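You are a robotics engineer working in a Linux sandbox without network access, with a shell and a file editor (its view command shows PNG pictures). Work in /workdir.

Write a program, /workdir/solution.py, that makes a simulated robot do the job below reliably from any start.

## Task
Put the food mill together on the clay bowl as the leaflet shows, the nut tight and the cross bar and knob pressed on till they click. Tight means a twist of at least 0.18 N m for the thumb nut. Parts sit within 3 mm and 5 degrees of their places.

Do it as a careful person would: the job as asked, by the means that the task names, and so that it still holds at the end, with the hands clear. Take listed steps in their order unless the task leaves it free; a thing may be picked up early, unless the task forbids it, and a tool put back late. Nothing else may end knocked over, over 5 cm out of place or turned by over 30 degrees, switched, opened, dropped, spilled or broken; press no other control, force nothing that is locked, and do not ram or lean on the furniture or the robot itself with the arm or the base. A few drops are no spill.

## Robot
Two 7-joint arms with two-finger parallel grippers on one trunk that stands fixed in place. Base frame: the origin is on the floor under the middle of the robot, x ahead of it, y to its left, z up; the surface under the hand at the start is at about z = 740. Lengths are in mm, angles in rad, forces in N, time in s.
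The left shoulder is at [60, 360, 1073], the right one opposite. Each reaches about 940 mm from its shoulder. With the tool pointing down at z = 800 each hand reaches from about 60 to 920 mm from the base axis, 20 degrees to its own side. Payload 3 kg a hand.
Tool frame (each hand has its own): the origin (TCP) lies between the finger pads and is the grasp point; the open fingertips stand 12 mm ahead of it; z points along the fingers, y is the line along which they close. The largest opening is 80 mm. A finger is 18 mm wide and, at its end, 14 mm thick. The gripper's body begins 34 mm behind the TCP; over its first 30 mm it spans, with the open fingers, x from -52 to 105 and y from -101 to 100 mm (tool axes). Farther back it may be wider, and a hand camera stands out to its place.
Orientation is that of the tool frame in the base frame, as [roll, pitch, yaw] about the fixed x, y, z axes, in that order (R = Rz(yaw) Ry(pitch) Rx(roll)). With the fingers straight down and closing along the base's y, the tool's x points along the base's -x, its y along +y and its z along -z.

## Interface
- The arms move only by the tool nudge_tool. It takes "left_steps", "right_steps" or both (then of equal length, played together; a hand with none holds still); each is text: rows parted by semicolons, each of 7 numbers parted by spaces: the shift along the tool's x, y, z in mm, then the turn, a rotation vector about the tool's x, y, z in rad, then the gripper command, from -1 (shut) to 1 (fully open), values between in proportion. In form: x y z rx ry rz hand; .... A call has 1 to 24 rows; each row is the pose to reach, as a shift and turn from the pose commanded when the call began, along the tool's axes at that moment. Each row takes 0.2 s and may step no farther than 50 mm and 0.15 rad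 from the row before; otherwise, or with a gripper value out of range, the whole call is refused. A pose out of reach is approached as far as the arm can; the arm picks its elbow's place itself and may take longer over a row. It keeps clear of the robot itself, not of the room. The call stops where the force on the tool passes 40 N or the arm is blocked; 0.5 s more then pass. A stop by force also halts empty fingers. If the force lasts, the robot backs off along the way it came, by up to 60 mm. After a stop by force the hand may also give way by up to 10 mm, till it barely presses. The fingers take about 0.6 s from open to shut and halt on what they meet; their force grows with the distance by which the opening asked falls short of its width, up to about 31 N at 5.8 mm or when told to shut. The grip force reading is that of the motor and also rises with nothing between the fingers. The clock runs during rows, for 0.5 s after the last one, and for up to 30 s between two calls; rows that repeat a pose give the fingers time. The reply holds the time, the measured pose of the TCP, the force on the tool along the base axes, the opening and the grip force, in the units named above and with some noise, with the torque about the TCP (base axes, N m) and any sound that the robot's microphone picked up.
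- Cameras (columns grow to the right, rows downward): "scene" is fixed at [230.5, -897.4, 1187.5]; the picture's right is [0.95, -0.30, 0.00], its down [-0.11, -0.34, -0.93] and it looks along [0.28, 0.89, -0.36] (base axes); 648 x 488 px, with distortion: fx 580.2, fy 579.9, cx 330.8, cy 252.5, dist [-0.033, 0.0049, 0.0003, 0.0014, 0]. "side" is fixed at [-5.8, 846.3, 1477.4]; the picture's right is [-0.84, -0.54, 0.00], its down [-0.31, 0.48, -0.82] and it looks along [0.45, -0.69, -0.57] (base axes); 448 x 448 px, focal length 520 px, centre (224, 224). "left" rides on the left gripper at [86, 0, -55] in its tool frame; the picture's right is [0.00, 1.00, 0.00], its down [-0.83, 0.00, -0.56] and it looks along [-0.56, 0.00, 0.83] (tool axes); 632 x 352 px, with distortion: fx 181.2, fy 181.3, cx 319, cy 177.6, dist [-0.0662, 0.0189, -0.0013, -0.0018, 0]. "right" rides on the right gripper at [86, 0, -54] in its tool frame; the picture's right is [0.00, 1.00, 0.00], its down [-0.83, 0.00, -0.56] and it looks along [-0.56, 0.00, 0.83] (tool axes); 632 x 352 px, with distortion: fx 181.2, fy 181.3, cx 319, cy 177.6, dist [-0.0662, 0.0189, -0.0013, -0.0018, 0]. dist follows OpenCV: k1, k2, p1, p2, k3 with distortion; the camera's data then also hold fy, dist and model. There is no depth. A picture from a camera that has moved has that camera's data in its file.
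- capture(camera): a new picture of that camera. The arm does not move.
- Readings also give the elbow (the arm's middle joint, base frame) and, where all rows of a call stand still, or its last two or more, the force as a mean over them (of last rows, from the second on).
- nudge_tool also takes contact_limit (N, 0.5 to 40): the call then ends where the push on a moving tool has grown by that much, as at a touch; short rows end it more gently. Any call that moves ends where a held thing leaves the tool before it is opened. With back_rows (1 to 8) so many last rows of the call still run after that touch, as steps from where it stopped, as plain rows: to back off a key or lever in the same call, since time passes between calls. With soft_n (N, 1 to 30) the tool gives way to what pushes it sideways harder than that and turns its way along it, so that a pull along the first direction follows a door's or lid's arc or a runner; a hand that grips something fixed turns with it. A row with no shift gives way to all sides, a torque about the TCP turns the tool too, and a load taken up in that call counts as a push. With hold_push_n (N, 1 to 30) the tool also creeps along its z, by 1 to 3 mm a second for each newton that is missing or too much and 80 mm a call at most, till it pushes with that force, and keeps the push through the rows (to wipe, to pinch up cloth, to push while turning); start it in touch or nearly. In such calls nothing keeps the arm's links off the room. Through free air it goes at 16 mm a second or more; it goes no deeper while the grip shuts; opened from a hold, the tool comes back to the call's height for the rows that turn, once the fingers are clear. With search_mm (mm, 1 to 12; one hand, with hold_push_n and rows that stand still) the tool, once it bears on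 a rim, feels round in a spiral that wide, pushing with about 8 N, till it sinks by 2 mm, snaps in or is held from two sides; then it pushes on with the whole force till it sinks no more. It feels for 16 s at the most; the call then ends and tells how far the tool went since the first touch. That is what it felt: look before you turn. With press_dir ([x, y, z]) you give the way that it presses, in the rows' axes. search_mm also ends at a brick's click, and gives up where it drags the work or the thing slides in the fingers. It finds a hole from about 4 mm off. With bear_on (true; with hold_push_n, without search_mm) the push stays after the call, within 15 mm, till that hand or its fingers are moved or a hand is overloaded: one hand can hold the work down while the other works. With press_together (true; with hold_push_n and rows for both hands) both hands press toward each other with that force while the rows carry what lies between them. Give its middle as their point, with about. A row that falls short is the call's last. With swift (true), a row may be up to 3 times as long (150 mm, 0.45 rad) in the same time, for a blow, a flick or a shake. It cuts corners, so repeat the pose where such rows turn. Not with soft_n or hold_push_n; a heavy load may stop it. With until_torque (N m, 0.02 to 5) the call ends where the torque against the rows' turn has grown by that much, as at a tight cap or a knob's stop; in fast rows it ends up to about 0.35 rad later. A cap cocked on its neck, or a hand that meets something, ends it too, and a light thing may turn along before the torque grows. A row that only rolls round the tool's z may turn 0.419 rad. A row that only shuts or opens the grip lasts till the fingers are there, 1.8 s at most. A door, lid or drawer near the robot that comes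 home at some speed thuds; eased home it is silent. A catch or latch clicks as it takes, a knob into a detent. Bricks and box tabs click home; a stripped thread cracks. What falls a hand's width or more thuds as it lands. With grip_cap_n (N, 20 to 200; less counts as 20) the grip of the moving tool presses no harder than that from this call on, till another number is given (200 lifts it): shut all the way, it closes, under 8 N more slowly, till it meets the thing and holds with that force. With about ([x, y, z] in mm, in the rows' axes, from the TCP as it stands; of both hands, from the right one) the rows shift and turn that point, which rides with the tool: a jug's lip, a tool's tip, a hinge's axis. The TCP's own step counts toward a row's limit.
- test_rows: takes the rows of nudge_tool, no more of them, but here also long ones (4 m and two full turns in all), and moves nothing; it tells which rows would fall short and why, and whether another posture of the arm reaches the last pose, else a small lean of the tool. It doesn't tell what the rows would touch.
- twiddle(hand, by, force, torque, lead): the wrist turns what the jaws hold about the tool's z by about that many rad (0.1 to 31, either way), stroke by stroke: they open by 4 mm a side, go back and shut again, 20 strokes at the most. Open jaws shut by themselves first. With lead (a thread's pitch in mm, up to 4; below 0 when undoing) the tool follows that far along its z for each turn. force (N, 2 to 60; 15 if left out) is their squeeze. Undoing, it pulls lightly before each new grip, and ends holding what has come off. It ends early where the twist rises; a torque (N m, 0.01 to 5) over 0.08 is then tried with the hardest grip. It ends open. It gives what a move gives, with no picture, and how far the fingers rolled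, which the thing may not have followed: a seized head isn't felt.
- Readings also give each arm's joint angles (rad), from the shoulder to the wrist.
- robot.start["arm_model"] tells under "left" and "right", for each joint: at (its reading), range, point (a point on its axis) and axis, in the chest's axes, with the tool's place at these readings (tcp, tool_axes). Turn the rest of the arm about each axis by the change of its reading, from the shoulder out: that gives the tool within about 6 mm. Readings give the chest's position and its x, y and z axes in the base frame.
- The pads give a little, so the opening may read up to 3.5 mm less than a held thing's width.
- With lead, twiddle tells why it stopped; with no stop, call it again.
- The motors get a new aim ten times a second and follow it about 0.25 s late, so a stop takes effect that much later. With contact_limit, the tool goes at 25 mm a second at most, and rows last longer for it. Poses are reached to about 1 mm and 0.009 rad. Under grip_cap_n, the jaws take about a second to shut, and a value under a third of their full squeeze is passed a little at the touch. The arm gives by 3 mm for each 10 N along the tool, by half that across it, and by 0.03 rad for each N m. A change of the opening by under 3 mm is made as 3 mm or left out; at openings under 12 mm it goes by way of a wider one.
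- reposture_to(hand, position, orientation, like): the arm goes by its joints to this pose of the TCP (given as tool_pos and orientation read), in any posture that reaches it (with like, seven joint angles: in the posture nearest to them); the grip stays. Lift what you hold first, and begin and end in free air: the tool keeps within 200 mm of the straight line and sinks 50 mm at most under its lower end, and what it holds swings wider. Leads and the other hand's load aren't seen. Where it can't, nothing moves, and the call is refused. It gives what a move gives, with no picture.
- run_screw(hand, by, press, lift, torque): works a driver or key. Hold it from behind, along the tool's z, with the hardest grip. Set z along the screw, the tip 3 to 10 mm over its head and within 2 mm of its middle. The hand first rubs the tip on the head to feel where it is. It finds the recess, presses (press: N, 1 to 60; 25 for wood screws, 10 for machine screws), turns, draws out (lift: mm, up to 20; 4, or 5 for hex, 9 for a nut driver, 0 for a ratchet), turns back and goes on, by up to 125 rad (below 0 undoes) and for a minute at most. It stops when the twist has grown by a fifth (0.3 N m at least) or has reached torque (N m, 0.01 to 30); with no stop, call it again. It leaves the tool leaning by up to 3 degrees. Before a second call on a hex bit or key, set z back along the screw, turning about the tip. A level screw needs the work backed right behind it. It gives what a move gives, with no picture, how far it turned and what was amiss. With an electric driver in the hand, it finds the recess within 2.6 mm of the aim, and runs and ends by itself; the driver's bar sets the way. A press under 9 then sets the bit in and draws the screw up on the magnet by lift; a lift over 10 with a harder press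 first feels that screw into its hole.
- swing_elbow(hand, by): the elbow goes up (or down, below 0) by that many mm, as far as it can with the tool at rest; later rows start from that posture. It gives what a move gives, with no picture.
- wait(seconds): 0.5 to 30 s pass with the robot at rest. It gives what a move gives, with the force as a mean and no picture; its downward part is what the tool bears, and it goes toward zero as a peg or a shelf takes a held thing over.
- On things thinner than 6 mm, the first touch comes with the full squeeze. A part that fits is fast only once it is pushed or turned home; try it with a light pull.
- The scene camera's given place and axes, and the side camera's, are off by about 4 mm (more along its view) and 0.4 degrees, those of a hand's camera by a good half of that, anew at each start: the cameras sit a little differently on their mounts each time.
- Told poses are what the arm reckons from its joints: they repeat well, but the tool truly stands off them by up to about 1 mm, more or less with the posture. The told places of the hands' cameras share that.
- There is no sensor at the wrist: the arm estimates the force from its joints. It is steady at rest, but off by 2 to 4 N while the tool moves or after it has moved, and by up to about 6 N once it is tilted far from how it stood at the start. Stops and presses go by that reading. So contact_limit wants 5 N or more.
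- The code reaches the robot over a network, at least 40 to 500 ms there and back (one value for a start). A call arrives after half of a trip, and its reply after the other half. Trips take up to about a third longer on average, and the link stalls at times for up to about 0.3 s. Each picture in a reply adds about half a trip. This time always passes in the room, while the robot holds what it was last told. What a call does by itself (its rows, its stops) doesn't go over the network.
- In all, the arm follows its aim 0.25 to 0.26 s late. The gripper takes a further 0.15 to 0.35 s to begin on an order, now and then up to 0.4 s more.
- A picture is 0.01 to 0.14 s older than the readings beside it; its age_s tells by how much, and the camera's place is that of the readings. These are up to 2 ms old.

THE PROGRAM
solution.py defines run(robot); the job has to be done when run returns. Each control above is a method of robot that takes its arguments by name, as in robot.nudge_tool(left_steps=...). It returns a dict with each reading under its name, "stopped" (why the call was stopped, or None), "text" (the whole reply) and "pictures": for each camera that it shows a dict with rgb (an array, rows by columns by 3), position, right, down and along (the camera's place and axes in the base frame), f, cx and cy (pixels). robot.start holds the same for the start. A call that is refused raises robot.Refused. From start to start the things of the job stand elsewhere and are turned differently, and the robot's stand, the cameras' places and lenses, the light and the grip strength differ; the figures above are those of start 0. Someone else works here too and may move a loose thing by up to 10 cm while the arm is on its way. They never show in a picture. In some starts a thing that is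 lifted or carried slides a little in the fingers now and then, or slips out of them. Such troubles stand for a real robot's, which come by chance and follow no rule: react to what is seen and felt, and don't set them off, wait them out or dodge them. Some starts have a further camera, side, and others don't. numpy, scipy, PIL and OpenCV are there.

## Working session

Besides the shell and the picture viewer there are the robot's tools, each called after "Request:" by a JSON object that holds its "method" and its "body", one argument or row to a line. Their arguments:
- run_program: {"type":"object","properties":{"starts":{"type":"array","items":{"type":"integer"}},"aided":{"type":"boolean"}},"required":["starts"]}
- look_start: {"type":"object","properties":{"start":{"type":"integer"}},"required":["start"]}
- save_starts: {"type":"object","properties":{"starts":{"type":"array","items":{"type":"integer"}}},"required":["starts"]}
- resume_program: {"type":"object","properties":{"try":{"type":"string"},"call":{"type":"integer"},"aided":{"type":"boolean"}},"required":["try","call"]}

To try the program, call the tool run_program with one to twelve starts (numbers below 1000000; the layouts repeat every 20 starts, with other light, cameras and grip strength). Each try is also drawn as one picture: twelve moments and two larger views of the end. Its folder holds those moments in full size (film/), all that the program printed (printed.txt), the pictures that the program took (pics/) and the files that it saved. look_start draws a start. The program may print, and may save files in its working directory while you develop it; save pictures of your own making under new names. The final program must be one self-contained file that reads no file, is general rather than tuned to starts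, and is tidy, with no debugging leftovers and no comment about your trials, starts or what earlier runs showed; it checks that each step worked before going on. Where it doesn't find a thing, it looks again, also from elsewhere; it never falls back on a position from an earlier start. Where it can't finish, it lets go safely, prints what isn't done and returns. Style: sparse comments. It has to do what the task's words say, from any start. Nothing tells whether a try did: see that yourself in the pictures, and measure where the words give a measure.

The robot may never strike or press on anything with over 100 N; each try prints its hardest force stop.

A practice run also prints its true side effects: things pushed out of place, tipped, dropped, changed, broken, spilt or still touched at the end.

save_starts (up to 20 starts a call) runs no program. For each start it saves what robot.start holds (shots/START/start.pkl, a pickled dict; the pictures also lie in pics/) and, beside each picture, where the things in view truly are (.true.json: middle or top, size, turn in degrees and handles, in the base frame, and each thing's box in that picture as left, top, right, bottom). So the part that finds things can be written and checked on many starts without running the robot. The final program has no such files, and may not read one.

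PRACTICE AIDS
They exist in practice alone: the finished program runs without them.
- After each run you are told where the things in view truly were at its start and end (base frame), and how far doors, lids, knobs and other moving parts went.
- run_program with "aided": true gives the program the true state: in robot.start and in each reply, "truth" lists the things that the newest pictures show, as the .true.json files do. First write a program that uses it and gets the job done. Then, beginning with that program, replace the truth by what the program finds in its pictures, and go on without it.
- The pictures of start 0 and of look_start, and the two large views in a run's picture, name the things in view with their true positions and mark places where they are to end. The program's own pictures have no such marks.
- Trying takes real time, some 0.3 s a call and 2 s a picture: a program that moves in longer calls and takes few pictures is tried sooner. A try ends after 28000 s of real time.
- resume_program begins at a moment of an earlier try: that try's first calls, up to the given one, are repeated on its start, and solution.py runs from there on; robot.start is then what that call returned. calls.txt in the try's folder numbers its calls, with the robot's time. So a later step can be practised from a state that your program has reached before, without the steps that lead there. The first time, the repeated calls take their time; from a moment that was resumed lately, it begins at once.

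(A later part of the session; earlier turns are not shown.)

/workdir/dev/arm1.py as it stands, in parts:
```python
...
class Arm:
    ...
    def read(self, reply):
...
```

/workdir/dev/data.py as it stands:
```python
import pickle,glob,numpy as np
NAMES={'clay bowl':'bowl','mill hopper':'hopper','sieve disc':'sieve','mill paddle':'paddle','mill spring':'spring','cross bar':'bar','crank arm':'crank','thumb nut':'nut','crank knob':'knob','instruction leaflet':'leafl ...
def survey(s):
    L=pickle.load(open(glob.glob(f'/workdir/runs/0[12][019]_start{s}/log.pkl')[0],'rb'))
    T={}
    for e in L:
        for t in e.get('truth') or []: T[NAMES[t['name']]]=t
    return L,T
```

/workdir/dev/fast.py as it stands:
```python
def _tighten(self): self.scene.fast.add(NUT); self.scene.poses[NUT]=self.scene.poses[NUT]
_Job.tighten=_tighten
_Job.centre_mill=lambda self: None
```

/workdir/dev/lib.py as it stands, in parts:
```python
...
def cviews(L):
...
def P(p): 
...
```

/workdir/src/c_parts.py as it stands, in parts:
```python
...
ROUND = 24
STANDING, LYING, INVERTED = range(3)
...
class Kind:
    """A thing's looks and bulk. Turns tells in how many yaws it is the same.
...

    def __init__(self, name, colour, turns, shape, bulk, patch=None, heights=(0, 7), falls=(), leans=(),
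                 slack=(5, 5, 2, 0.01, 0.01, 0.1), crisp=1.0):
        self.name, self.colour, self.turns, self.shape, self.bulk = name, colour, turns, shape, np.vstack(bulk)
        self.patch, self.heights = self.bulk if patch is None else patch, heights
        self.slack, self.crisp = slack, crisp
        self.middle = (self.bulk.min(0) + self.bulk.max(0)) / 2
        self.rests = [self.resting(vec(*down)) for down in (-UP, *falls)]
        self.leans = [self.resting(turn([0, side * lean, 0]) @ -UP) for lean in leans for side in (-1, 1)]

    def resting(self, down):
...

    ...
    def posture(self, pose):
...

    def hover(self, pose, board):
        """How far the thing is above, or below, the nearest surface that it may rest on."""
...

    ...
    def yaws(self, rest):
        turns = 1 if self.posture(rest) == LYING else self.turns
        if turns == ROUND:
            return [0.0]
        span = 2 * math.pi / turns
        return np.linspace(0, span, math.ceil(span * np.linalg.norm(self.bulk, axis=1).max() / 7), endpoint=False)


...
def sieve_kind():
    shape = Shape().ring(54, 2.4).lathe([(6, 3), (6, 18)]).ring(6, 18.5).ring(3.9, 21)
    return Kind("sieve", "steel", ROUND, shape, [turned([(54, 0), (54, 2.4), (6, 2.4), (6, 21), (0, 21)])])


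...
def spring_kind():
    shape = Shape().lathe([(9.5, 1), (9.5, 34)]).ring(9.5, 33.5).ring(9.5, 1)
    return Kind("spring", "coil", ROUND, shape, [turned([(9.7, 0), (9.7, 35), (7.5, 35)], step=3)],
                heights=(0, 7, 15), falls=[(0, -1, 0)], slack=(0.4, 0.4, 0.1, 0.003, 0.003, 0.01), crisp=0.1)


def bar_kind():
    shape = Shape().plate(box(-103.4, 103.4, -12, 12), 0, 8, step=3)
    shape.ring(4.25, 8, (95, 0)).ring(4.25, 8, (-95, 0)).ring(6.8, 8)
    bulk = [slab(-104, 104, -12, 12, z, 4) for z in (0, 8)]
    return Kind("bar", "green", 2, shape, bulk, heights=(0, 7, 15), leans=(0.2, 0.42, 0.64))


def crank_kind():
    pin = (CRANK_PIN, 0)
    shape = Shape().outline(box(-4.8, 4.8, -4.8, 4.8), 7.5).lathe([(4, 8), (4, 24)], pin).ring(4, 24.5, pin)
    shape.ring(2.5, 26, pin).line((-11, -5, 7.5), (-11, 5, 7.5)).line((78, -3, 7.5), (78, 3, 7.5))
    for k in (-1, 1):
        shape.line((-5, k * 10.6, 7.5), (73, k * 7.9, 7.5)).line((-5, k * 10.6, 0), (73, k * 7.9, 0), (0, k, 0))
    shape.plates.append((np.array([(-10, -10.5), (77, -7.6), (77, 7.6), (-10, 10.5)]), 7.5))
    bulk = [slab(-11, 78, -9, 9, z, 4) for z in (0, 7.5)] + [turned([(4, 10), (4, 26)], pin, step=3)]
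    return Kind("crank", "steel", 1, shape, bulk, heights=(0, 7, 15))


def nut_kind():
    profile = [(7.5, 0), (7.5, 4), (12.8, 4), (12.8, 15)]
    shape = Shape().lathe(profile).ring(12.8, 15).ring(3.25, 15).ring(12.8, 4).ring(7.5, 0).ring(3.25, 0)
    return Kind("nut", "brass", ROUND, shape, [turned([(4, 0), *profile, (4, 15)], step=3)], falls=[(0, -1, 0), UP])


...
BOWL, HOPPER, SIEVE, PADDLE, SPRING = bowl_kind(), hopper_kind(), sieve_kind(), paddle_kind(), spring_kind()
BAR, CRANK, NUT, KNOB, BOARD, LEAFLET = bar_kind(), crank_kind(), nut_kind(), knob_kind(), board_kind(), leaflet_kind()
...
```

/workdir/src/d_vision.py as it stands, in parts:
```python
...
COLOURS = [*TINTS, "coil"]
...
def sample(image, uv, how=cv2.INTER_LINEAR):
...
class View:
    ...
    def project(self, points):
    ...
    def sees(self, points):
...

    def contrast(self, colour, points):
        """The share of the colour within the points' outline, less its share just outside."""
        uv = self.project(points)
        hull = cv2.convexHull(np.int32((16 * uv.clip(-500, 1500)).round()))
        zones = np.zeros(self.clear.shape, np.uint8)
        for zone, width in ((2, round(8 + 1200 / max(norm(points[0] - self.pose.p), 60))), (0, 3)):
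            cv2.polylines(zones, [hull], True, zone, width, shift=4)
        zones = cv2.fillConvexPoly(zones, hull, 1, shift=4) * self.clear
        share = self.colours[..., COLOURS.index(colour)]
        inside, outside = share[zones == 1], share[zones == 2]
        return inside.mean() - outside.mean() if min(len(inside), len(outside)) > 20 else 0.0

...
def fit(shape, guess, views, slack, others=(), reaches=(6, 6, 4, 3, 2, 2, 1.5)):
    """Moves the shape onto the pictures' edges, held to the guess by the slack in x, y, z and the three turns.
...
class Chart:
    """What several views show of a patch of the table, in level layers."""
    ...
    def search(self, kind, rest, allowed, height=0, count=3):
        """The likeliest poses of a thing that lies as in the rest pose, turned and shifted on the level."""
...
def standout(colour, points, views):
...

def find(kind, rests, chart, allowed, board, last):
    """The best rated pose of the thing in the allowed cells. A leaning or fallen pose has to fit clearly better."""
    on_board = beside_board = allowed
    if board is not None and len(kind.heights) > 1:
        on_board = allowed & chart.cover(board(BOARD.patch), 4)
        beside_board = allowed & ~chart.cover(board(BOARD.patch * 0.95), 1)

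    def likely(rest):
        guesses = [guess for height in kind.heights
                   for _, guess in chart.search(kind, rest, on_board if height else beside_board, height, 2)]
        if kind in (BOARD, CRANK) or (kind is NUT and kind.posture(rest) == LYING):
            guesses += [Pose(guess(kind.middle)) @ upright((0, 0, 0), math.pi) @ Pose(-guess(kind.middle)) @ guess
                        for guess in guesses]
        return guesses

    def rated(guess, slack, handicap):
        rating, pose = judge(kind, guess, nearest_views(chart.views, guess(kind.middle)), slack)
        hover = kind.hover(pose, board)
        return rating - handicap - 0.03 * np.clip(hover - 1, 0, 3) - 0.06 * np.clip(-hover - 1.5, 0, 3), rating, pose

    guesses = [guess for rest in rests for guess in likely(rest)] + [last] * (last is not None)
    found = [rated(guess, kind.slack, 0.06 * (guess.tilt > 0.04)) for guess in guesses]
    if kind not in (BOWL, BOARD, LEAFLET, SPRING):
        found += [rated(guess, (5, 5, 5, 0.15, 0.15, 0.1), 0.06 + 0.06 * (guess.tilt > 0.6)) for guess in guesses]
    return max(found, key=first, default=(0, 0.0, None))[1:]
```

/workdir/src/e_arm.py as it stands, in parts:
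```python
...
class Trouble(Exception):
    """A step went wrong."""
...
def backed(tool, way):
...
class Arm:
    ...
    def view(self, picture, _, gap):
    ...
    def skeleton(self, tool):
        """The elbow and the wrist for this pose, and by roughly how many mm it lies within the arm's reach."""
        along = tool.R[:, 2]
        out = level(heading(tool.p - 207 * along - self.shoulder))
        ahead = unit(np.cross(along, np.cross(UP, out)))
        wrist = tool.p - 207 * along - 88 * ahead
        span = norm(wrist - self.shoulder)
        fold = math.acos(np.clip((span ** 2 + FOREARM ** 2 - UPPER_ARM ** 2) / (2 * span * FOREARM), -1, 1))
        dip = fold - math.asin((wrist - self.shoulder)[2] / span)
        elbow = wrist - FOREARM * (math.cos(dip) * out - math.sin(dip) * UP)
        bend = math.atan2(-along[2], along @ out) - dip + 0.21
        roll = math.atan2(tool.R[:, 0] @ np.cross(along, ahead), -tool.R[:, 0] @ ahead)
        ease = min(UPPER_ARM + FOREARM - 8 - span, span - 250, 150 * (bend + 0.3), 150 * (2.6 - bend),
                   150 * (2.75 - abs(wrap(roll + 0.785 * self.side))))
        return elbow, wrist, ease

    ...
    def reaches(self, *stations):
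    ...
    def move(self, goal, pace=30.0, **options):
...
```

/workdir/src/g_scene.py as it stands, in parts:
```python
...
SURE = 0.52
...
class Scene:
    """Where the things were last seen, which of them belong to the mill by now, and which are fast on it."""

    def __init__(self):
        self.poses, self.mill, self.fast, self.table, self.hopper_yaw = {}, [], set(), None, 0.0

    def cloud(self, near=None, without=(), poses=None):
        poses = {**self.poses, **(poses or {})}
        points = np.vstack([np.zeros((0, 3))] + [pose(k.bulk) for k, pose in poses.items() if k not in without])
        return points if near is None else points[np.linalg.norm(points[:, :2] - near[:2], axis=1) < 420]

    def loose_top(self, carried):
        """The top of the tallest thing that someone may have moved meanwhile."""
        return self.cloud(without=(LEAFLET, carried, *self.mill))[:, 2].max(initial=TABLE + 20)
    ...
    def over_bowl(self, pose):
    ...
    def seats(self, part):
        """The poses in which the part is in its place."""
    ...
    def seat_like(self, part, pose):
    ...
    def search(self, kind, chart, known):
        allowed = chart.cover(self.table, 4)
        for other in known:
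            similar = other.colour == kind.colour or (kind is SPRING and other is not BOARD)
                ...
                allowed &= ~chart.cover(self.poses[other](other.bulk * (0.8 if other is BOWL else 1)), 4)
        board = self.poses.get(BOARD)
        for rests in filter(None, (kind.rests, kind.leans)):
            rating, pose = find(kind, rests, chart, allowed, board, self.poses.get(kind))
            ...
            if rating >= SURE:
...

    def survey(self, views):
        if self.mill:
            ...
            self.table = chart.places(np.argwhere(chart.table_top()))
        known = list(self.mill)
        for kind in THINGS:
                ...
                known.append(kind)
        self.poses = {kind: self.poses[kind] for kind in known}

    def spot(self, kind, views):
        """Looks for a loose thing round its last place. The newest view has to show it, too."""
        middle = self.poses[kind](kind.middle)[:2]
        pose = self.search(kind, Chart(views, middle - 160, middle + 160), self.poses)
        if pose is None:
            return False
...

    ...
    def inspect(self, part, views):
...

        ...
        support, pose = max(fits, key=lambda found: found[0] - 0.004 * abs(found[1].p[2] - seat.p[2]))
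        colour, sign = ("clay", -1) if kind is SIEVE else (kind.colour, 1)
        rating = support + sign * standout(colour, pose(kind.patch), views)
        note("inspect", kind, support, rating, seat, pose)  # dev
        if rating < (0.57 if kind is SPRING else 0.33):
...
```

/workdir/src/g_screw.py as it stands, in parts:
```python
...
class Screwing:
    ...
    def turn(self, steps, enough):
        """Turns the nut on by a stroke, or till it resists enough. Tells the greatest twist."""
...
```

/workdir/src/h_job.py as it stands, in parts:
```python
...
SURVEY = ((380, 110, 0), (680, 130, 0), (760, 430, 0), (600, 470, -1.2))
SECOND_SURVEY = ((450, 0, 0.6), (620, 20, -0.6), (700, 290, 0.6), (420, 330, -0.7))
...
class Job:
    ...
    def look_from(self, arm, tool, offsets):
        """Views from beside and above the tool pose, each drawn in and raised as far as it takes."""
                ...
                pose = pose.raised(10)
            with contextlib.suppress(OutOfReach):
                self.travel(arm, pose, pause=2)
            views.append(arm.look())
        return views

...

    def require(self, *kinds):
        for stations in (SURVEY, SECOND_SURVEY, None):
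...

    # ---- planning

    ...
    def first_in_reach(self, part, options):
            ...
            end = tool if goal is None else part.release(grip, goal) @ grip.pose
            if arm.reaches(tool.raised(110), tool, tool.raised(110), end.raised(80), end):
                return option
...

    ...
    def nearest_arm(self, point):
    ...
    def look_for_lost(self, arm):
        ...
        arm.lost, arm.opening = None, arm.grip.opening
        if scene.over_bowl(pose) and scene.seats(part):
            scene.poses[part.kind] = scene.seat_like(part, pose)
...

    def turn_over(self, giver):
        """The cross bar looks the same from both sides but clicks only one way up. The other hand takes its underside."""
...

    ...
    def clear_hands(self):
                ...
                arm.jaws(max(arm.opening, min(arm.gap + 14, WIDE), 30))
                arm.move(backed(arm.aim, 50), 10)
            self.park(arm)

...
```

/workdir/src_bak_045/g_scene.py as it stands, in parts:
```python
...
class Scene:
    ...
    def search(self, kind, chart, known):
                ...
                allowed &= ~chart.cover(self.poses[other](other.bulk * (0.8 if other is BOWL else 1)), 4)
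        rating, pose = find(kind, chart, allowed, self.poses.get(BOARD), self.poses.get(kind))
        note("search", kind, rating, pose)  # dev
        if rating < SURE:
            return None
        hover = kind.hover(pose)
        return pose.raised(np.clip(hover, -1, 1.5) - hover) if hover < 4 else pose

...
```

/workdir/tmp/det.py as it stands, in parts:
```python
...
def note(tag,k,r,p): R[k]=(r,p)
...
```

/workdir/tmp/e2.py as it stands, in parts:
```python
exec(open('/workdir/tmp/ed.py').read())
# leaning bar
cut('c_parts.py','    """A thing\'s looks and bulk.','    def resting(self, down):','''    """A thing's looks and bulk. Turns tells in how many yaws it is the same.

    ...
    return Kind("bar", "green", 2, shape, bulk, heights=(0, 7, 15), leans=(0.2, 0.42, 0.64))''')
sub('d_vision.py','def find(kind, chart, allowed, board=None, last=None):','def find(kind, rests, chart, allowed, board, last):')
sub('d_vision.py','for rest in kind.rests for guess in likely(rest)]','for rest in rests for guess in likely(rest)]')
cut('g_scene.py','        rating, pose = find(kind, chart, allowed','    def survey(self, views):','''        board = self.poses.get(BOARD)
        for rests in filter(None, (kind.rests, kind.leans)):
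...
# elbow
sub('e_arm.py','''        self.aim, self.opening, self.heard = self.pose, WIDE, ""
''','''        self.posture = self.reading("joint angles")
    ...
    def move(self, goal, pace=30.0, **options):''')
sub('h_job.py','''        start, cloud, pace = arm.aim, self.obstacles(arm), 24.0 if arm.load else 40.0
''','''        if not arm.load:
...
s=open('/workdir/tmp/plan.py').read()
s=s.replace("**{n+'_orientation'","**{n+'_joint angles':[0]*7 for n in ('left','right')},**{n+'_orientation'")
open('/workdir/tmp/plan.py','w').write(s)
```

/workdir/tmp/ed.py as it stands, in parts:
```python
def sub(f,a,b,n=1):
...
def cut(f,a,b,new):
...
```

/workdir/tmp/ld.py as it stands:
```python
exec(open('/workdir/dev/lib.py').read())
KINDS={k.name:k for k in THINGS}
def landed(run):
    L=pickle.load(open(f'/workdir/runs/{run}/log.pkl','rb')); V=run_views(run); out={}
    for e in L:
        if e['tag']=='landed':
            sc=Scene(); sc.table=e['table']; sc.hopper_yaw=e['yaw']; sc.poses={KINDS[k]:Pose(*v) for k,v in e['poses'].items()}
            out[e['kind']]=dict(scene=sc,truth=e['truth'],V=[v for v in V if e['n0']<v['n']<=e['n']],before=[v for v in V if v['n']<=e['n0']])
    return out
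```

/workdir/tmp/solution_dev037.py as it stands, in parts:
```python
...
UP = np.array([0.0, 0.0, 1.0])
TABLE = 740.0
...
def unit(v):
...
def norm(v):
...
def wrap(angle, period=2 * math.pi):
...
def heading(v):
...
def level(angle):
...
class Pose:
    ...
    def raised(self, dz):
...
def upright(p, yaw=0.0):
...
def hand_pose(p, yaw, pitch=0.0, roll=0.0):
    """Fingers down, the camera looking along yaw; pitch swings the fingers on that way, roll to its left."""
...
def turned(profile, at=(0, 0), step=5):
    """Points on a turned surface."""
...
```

View /workdir/tmp/a.png

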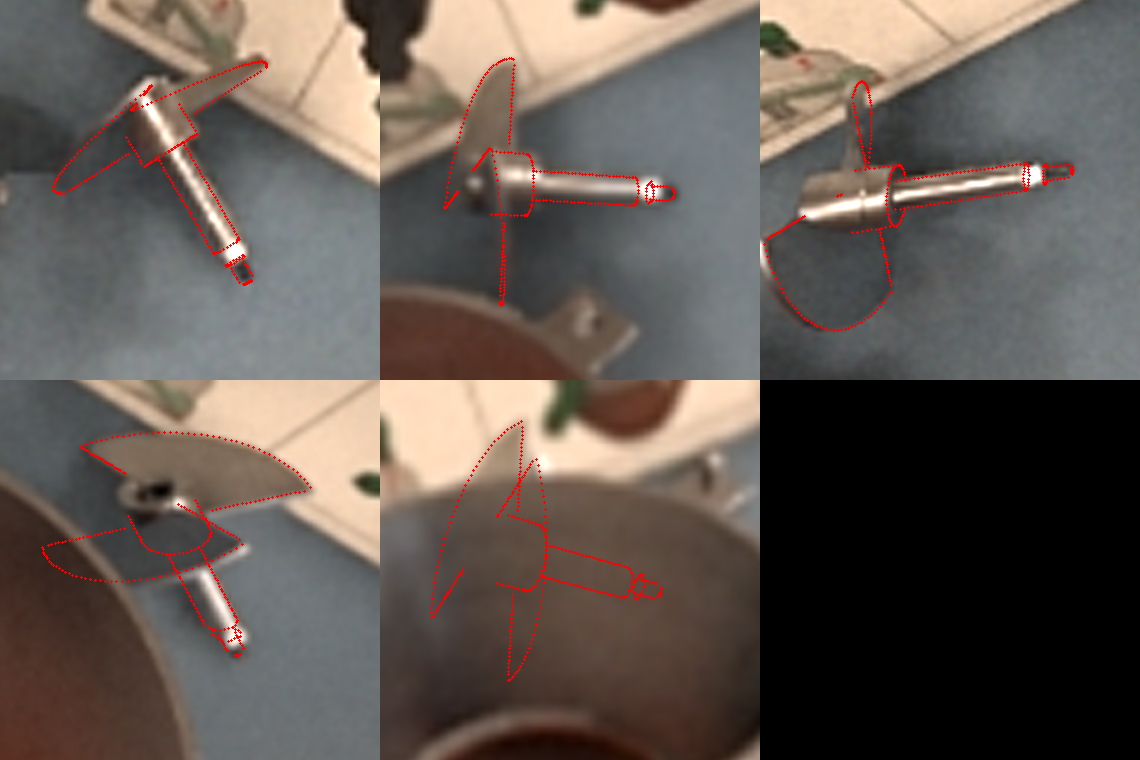

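```bash
cd /workdir && cat > tmp/e3.py <<'EOF'
exec(open('/workdir/tmp/ed.py').read())
sub('c_parts.py','''[self.resting(turn([0, side * lean, 0]) @ -UP) for lean in leans for side in (-1, 1)]''','''[self.resting(turn([0, lean, 0]) @ -UP) for lean in leans]''')
sub('c_parts.py','''turns = 1 if self.posture(rest) == LYING else self.turns''','''turns = 1 if 0.1 < rest.tilt < 3 else self.turns''')
sub('c_parts.py','''    return Kind("sieve", "steel", ROUND, shape, [turned([(54, 0), (54, 2.4), (6, 2.4), (6, 21), (0, 21)])])''',
'''    bulk = [turned([(54, 0), (54, 2.4), (6, 2.4), (6, 21), (0, 21)])]
    return Kind("sieve", "steel", ROUND, shape, bulk, leans=(0.28, 0.6, 0.95))''')
sub('c_parts.py','heights=(0, 7), falls','heights=(0, 7, 15), falls')
sub('c_parts.py','heights=(0, 7, 15), falls=[(0, -1, 0)], slack','falls=[(0, -1, 0)], slack')
sub('c_parts.py','bulk, heights=(0, 7, 15), leans','bulk, leans')
sub('c_parts.py','bulk, heights=(0, 7, 15))','bulk)')
sub('c_parts.py','''    return Kind("nut", "brass", ROUND, shape, [turned([(4, 0), *profile, (4, 15)], step=3)], falls=[(0, -1, 0), UP])''',
'''    bulk = [turned([(4, 0), *profile, (4, 15)], step=3)]
    return Kind("nut", "brass", ROUND, shape, bulk, heights=(0, 7), falls=[(0, -1, 0), UP])''')
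sub('c_parts.py','''step=3)],
                falls=[(0, -0.987, -0.16), UP])''','''step=3)],
                heights=(0, 7), falls=[(0, -0.987, -0.16), UP])''')
sub('d_vision.py','def find(kind, rests, chart, allowed, board, last):','def find(kind, chart, allowed, board, last):')
cut('d_vision.py','    guesses = [guess for rest in rests for guess in likely(rest)]',None,'''    def tried(guesses):
        snug = [rated(guess, kind.slack, 0.06 * (guess.tilt > 0.04)) for guess in guesses]
        if kind in (BOWL, BOARD, LEAFLET, SPRING):
            return snug
        return snug + [rated(guess, (5, 5, 5, 0.15, 0.15, 0.1), 0.06 + 0.06 * (guess.tilt > 0.6)) for guess in guesses]

    found = [(0, 0.0, None)] + tried([guess for rest in kind.rests for guess in likely(rest)] + [last] * bool(last))
    if max(found, key=first)[1] < 0.8:
        found += tried([guess for lean in kind.leans for guess in likely(lean)])
    _, rating, pose = max(found, key=first)
    if pose and (hover := kind.hover(pose, board)) < 4:
        pose = pose.raised(np.clip(hover, -1, 1.5) - hover)
    return rating, pose
''')
sub('d_vision.py','''    def contrast(self, colour, points):''','''    def share(self, colour, points):
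        """How much of the colour shows at the points."""
        seen = self.sees(points)
        return sample(self.colours, self.project(points)[None])[0, seen, COLOURS.index(colour)].sum() / max(seen.sum(), 1)

    def contrast(self, colour, points):''')
cut('g_scene.py','''        board = self.poses.get(BOARD)
        for rests''','    def survey(self, views):','''        rating, pose = find(kind, chart, allowed, self.poses.get(BOARD), self.poses.get(kind))
        note("search", kind, rating, pose)  # dev
        return rating >= SURE, pose

''')
cut('g_scene.py','''        known = list(self.mill)''','''        self.poses = {kind: self.poses[kind] for kind in known}''','''        known, self.hunches = list(self.mill), {}
        for kind in (kind for kind in THINGS if kind not in self.mill):
            sure, pose = self.search(kind, chart, known)
            if sure:
                self.poses[kind] = pose
                known.append(kind)
            else:
                self.hunches[kind] = pose
''')
sub('g_scene.py','''        pose = self.search(kind, Chart(views, middle - 160, middle + 160), self.poses)
        if pose is None:''','''        sure, pose = self.search(kind, Chart(views, middle - 160, middle + 160), self.poses)
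        if not sure:''')
sub('g_scene.py','''    """Where the things were last seen, which of them belong to the mill by now, and which are fast on it."""

    def __init__(self):
        self.poses, self.mill, self.fast, self.table, self.hopper_yaw = {}, [], set(), None, 0.0
''','''    """Where the things were last seen or may be, which of them belong to the mill by now, and which are fast on it."""

    def __init__(self):
        self.poses, self.hunches, self.mill, self.fast = {}, {}, [], set()
        self.table, self.hopper_yaw = None, 0.0
''')
sub('g_scene.py','''        colour, sign = ("clay", -1) if kind is SIEVE else (kind.colour, 1)
        rating = support + sign * standout(colour, pose(kind.patch), views)
''','''        if kind is SIEVE:
            rating = support - 2 * np.mean([view.share("clay", pose(0.75 * kind.patch)) for view in views])
        else:
            rating = support + standout(kind.colour, pose(kind.patch), views)
''')
cut('h_job.py','    def require(self, *kinds):','    # ---- planning','''    def look_closer(self, arm, kind, guess):
        self.scene.poses[kind] = guess
        above = hand_pose((*guess(kind.middle)[:2], TABLE), heading(guess.p - arm.shoulder), -0.17)
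        if not self.scene.spot(kind, self.look_from(arm, above, ((-90, 190), (90, 190), (0, 150)))):
            del self.scene.poses[kind]

    def require(self, *kinds):
        """Looks for things whose place isn't known: all over the table, and closely where they seem to be."""
        surveys = [SURVEY, SECOND_SURVEY]
        while missing := next((kind for kind in kinds if kind not in self.scene.poses), None):
            if hunch := self.scene.hunches.pop(missing, None):
                self.look_closer(self.nearest_arm(hunch.p), missing, hunch)
            elif surveys:
                self.survey(surveys.pop(0))
            else:
                raise Trouble(f"the {missing.name} was not found")

''')
cut('h_job.py','''        if scene.over_bowl(pose) and scene.seats(part):''','    def turn_over(self, giver):','''        over_seat = scene.over_bowl(pose) and scene.seats(part)
        scene.poses[part.kind] = scene.seat_like(part, pose) if over_seat else upright((*pose.p[:2], TABLE), pose.yaw)
        arm.move(arm.aim.raised(40), 12)
        if not over_seat:
            self.look_closer(arm, part.kind, scene.poses[part.kind])

''')
sub('h_job.py','''            if arm.reaches(tool.raised(110), tool, tool.raised(110), end.raised(80), end):''',
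'''            over_tool, over_end = backed(tool, 45).raised(65), backed(end, 45).raised(35)
            if arm.reaches(over_tool, tool, over_tool, over_end, end):''')
sub('h_job.py','''                arm.move(backed(arm.aim, 50), 10)
''','''                with contextlib.suppress(OutOfReach):
                    arm.move(backed(arm.aim, 50), 10)
''')
sub('e_arm.py','''        out = level(heading(tool.p - 207 * along - self.shoulder))
        ahead = unit(np.cross(along, np.cross(UP, out)))
        wrist = tool.p - 207 * along - 88 * ahead
''','''        flange = tool.p - 207 * along
        out = level(heading(flange - self.shoulder))
        ahead = unit(np.cross(along, np.cross(UP, out)))
        wrist = flange - 88 * ahead
''')
sub('e_arm.py','''150 * (2.75 - abs(wrap(roll + 0.785 * self.side))))''','''150 * (2.75 - abs(wrap(roll + 0.785 * self.side))), norm(flange - self.shoulder * (1, -1, 1)) - 250)''')
EOF
python3 tmp/e3.py; cat >> dev/fast.py <<'EOF'
_inspect=Scene.inspect
Scene.inspect=lambda s,part,views: True if part.kind is NUT and NUT in s.fast else _inspect(s,part,views)
EOF
sed -n '/^def find/,$p' src/d_vision.py; (python3 tmp/det.py 20 21 22 23 24 25 26 27 28 29 > tmp/da.txt 2>&1 & python3 tmp/det.py 30 31 32 33 34 35 36 37 38 39 > tmp/db.txt 2>&1; wait); cat tmp/da.txt tmp/db.txt
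```

```text
def find(kind, chart, allowed, board, last):
    """The best rated pose of the thing in the allowed cells. A leaning or fallen pose has to fit clearly better."""
    on_board = beside_board = allowed
    if board is not None and len(kind.heights) > 1:
        on_board = allowed & chart.cover(board(BOARD.patch), 4)
        beside_board = allowed & ~chart.cover(board(BOARD.patch * 0.95), 1)

    def likely(rest):
        guesses = [guess for height in kind.heights
                   for _, guess in chart.search(kind, rest, on_board if height else beside_board, height, 2)]
        if kind in (BOARD, CRANK) or (kind is NUT and kind.posture(rest) == LYING):
            guesses += [Pose(guess(kind.middle)) @ upright((0, 0, 0), math.pi) @ Pose(-guess(kind.middle)) @ guess
                        for guess in guesses]
        return guesses

    def rated(guess, slack, handicap):
        rating, pose = judge(kind, guess, nearest_views(chart.views, guess(kind.middle)), slack)
        hover = kind.hover(pose, board)
        return rating - handicap - 0.03 * np.clip(hover - 1, 0, 3) - 0.06 * np.clip(-hover - 1.5, 0, 3), rating, pose

    def tried(guesses):
        snug = [rated(guess, kind.slack, 0.06 * (guess.tilt > 0.04)) for guess in guesses]
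        if kind in (BOWL, BOARD, LEAFLET, SPRING):
            return snug
        return snug + [rated(guess, (5, 5, 5, 0.15, 0.15, 0.1), 0.06 + 0.06 * (guess.tilt > 0.6)) for guess in guesses]

    found = [(0, 0.0, None)] + tried([guess for rest in kind.rests for guess in likely(rest)] + [last] * bool(last))
    if max(found, key=first)[1] < 0.8:
        found += tried([guess for lean in kind.leans for guess in likely(lean)])
    _, rating, pose = max(found, key=first)
    if pose and (hover := kind.hover(pose, board)) < 4:
        pose = pose.raised(np.clip(hover, -1, 1.5) - hover)
    return rating, pose
20 32s  spr 1.02 1,0|
21 31s  spr 0.92 1,1|
22 30s  spr 0.81 1,1|
23 30s  spr 0.78 0,1|
24 31s  spr 0.60 1,-0 t90/90|
25 31s  spr 0.80 0,1|
26 35s  sie 0.61 2,2| pad 0.59 1,-1,3| spr 0.94 1,0|
27 31s  cra 0.89 1,0,0 t7/7| spr 0.94 2,1|
28 31s  spr 0.86 0,0|
29 30s  cra 0.91 2,-0,0 t9/8| spr 0.89 1,0|
30 32s  spr 0.75 2,1|
31 31s  spr 0.93 2,1|
32 30s  pad 0.68 1,-1,1| spr 0.86 2,0|
33 30s  pad 0.62 2,1,0| cra 0.82 6,-6,-0| spr 0.81 2,1|
34 31s  cra 0.94 2,-1,-0 t11/9| spr 0.94 2,0|
35 30s  nut 0.38 411,-0| cra 0.96 0,-1,-1 t11/12| spr 0.77 1,1|
36 30s  spr 0.96 3,1|
37 30s  spr 0.81 2,0|
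38 30s  pad 0.69 2,-0,0| spr 0.72 3,0|
39 31s  spr 0.86 1,1|
```

```bash
cd /workdir && cat > tmp/d33.py <<'EOF'
exec(open('dev/lib.py').read())
L,T=survey(33); V=cviews(L); sc=Scene(); sc.survey(V); print(T['crank'])
def judge(kind,guess,views,slack,others=(),reaches=(6,6,4,3,2,2,1.5)):
    s,p=fit(kind.shape,guess,views,slack,others,reaches); c=standout(kind.colour,p(kind.patch),views)
    if s>.35: print('   g',P(guess),'->',P(p),'sup %.2f col %.2f hover %.1f'%(s,c,kind.hover(p,sc.poses.get(BOARD))),slack[2])
    return kind.crisp*s+(1.5-kind.crisp)*c,p
del sc.poses[CRANK]; chart=Chart(V,(150,-700),(1150,800)); ok,p=sc.search(CRANK,chart,sc.poses); print(ok,P(p))
EOF
(python3 tmp/d33.py > tmp/d33.txt 2>&1; python3 tmp/l3.py 042_start7{2,4} 043_start7{7,8} >> tmp/d33.txt 2>&1) & python3 tmp/plan.py 0 1 2 3 5 8 11 14 > tmp/p_a.txt 2>&1; wait; cat tmp/d33.txt tmp/p_a.txt
```

```text
{'name': 'crank arm', 'centre': [395.0, -107.0, 768.0], 'size': [90.0, 21.0, 26.0], 'yaw': -67.0, 'tilt': 0, 'foot_top_z': [755.0, 781.0]}
   g (382.3 -79.4 747.0 y-65.9 t0.0) -> (382.7 -81.8 748.7 y-67.4 t0.4) sup 0.47 col 0.71 hover 1.6 2
   g (380.3 -77.4 755.0 y-65.9 t0.0) -> (382.1 -80.9 750.3 y-67.1 t0.2) sup 0.47 col 0.72 hover 3.0 2
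   g (407.7 -138.6 755.0 y114.1 t0.0) -> (408.6 -139.5 751.4 y114.3 t0.2) sup 0.35 col 0.73 hover -3.8 2
   g (382.3 -79.4 747.0 y-65.9 t0.0) -> (382.8 -82.5 748.1 y-67.4 t3.8) sup 0.48 col 0.70 hover 0.2 5
   g (380.3 -77.4 755.0 y-65.9 t0.0) -> (380.7 -78.1 753.2 y-67.2 t6.5) sup 0.47 col 0.74 hover -0.9 5
   g (409.7 -140.6 747.0 y114.1 t0.0) -> (410.8 -143.7 752.2 y114.1 t8.4) sup 0.37 col 0.71 hover -1.9 5
   g (407.7 -138.6 755.0 y114.1 t0.0) -> (407.8 -139.4 753.8 y113.8 t6.7) sup 0.38 col 0.72 hover -0.8 5
True (382.7 -81.8 748.6 y-67.4 t0.4)
042_start72 knob True 1.18 tilt 0/0 z 740..778/[740.0, 778.0] err 0.7 
042_start72 nut True 1.07 tilt 0/0 z 740..755/[740.0, 755.0] err 0.6 
042_start72 crank True 0.89 tilt 0/0 z 747..774/[747.0, 773.0] err 0.6 
042_start72 bar True 1.16 tilt 25/26 z 739..836/[740.0, 837.0] err 1.7 
042_start72 spring True 0.80 tilt 0/0 z 740..775/[740.0, 775.0] err 1.6 
042_start72 paddle True 0.58 tilt 115/116 z 740..823/[683.0, 841.0] err 2.5 <<<
042_start72 sieve True 1.15 tilt 0/0 z 740..761/[740.0, 761.0] err 1.3 
042_start72 hopper True 1.08 tilt 1/0 z 740..822/[740.0, 821.0] err 2.5 
042_start74 knob True 1.15 tilt 81/80 z 739..771/[735.0, 774.0] err 1.5 <<<
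042_start74 nut True 1.03 tilt 0/0 z 740..755/[740.0, 755.0] err 2.1 
042_start74 crank True 1.11 tilt 12/9 z 746..784/[747.0, 786.0] err 1.5 
042_start74 bar True 1.07 tilt 0/0 z 754..762/[755.0, 763.0] err 1.8 
043_start77 knob True 1.08 tilt 0/0 z 740..778/[740.0, 778.0] err 1.8 
043_start77 nut True 1.07 tilt 0/0 z 740..755/[740.0, 755.0] err 1.1 
043_start77 crank True 0.91 tilt 0/0 z 741..767/[740.0, 766.0] err 0.7 
043_start77 bar True 1.19 tilt 0/0 z 755..763/[755.0, 763.0] err 1.6 
043_start77 spring True 0.84 tilt 90/90 z 747..766/[744.0, 769.0] err 2.1 
043_start77 sieve True 1.17 tilt 0/0 z 740..762/[740.0, 761.0] err 1.4 
043_start78 knob True 1.20 tilt 81/80 z 740..772/[731.0, 778.0] err 0.5 <<<
043_start78 nut True 1.03 tilt 180/180 z 739..754/[740.0, 755.0] err 0.3 
043_start78 crank True 1.00 tilt 0/0 z 740..766/[740.0, 766.0] err 0.8 
043_start78 bar True 1.27 tilt 0/0 z 754..763/[755.0, 763.0] err 1.8 
043_start78 spring True 0.81 tilt 90/90 z 755..774/[755.0, 774.0] err 2.7 
043_start78 paddle True 0.86 tilt 0/0 z 740..832/[740.0, 832.0] err 1.2 
043_start78 sieve True 1.17 tilt 0/0 z 740..761/[740.0, 761.0] err 1.3 
043_start78 hopper True 1.10 tilt 0/0 z 740..822/[740.0, 821.0] err 2.3 
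0 yaw 285 33s: hopL(2) sieR(4) padR(4,2s) sprL p-0.2(4) barR(3) craR>tab(6,11s) craR(2) nutR(2) knoR(2) mill barL(2)
1 yaw 105 38s: hopL(3) sieR(5) padL(4) sprR(3) barL(3) craR(3) nutR(2) knoR(3,2s) mill barR(2)
2 yaw 255 24s: BARRED craL p-0.2>tab(7,4s) yaw 90 29s: hopL(3) sieR(4) padR(4) sprR(3) barL(3) craR(2) nutR(2) knoR p-0.5(5) mill barR(1)
3 yaw 285 17s: hopL(4) sieL(4) padL p-0.2(5) sprL(3) barL p0.2(4) craL(4) nutR p0.2(4) knoR p0.2(3) mill barL(1)
5 yaw 105 31s: hopL(2) sieR(4) padR(4) sprR p0.2(5) barL(3) craL(2) nutR(2,2s) knoR(2) mill barR(1)
8 yaw 105 33s: hopL(3) sieR(4) padR(4,2s) sprL(3,2s) barR(3) craR(2) nutL(2) knoR(2) mill barR(1)
11 yaw 90 32s: hopL(3) sieR(4) padR(4) sprR(3) barL(3) craL p0.2(5) nutR p0.2(4) knoR(2,2s) mill barR(1)
14 yaw 270 44s: hopL(3) sieR(4) padL(4) sprR(4) barR(3) craL(2) nutR(2) knoR(2) mill barL(1)
```

```bash
cd /workdir && ls && wc -l src/* && cat dev/build.py
```

```text
dev
pics
runs
shots
solution.py
src
src_026
src_bak_045
start0
tmp
   96 src/a_geom.py
  122 src/b_shape.py
  176 src/c_parts.py
  298 src/d_vision.py
  212 src/e_arm.py
  172 src/f_plan.py
  202 src/g_scene.py
   86 src/g_screw.py
  627 src/h_job.py
 1991 total
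import sys,glob,re
files=sorted(glob.glob('/workdir/src/*.py'))
mode=sys.argv[1]
s=''.join(open(f).read() for f in files)
if mode=='final':
    s=''.join(l for l in s.splitlines(True) if not l.rstrip().endswith('# dev'))
else:
    for f in sys.argv[2:]: s+='\n\n'+open(f).read()
open('/workdir/solution.py','w').write(s); compile(s,'s','exec'); print(len(s.splitlines()),'lines')
```

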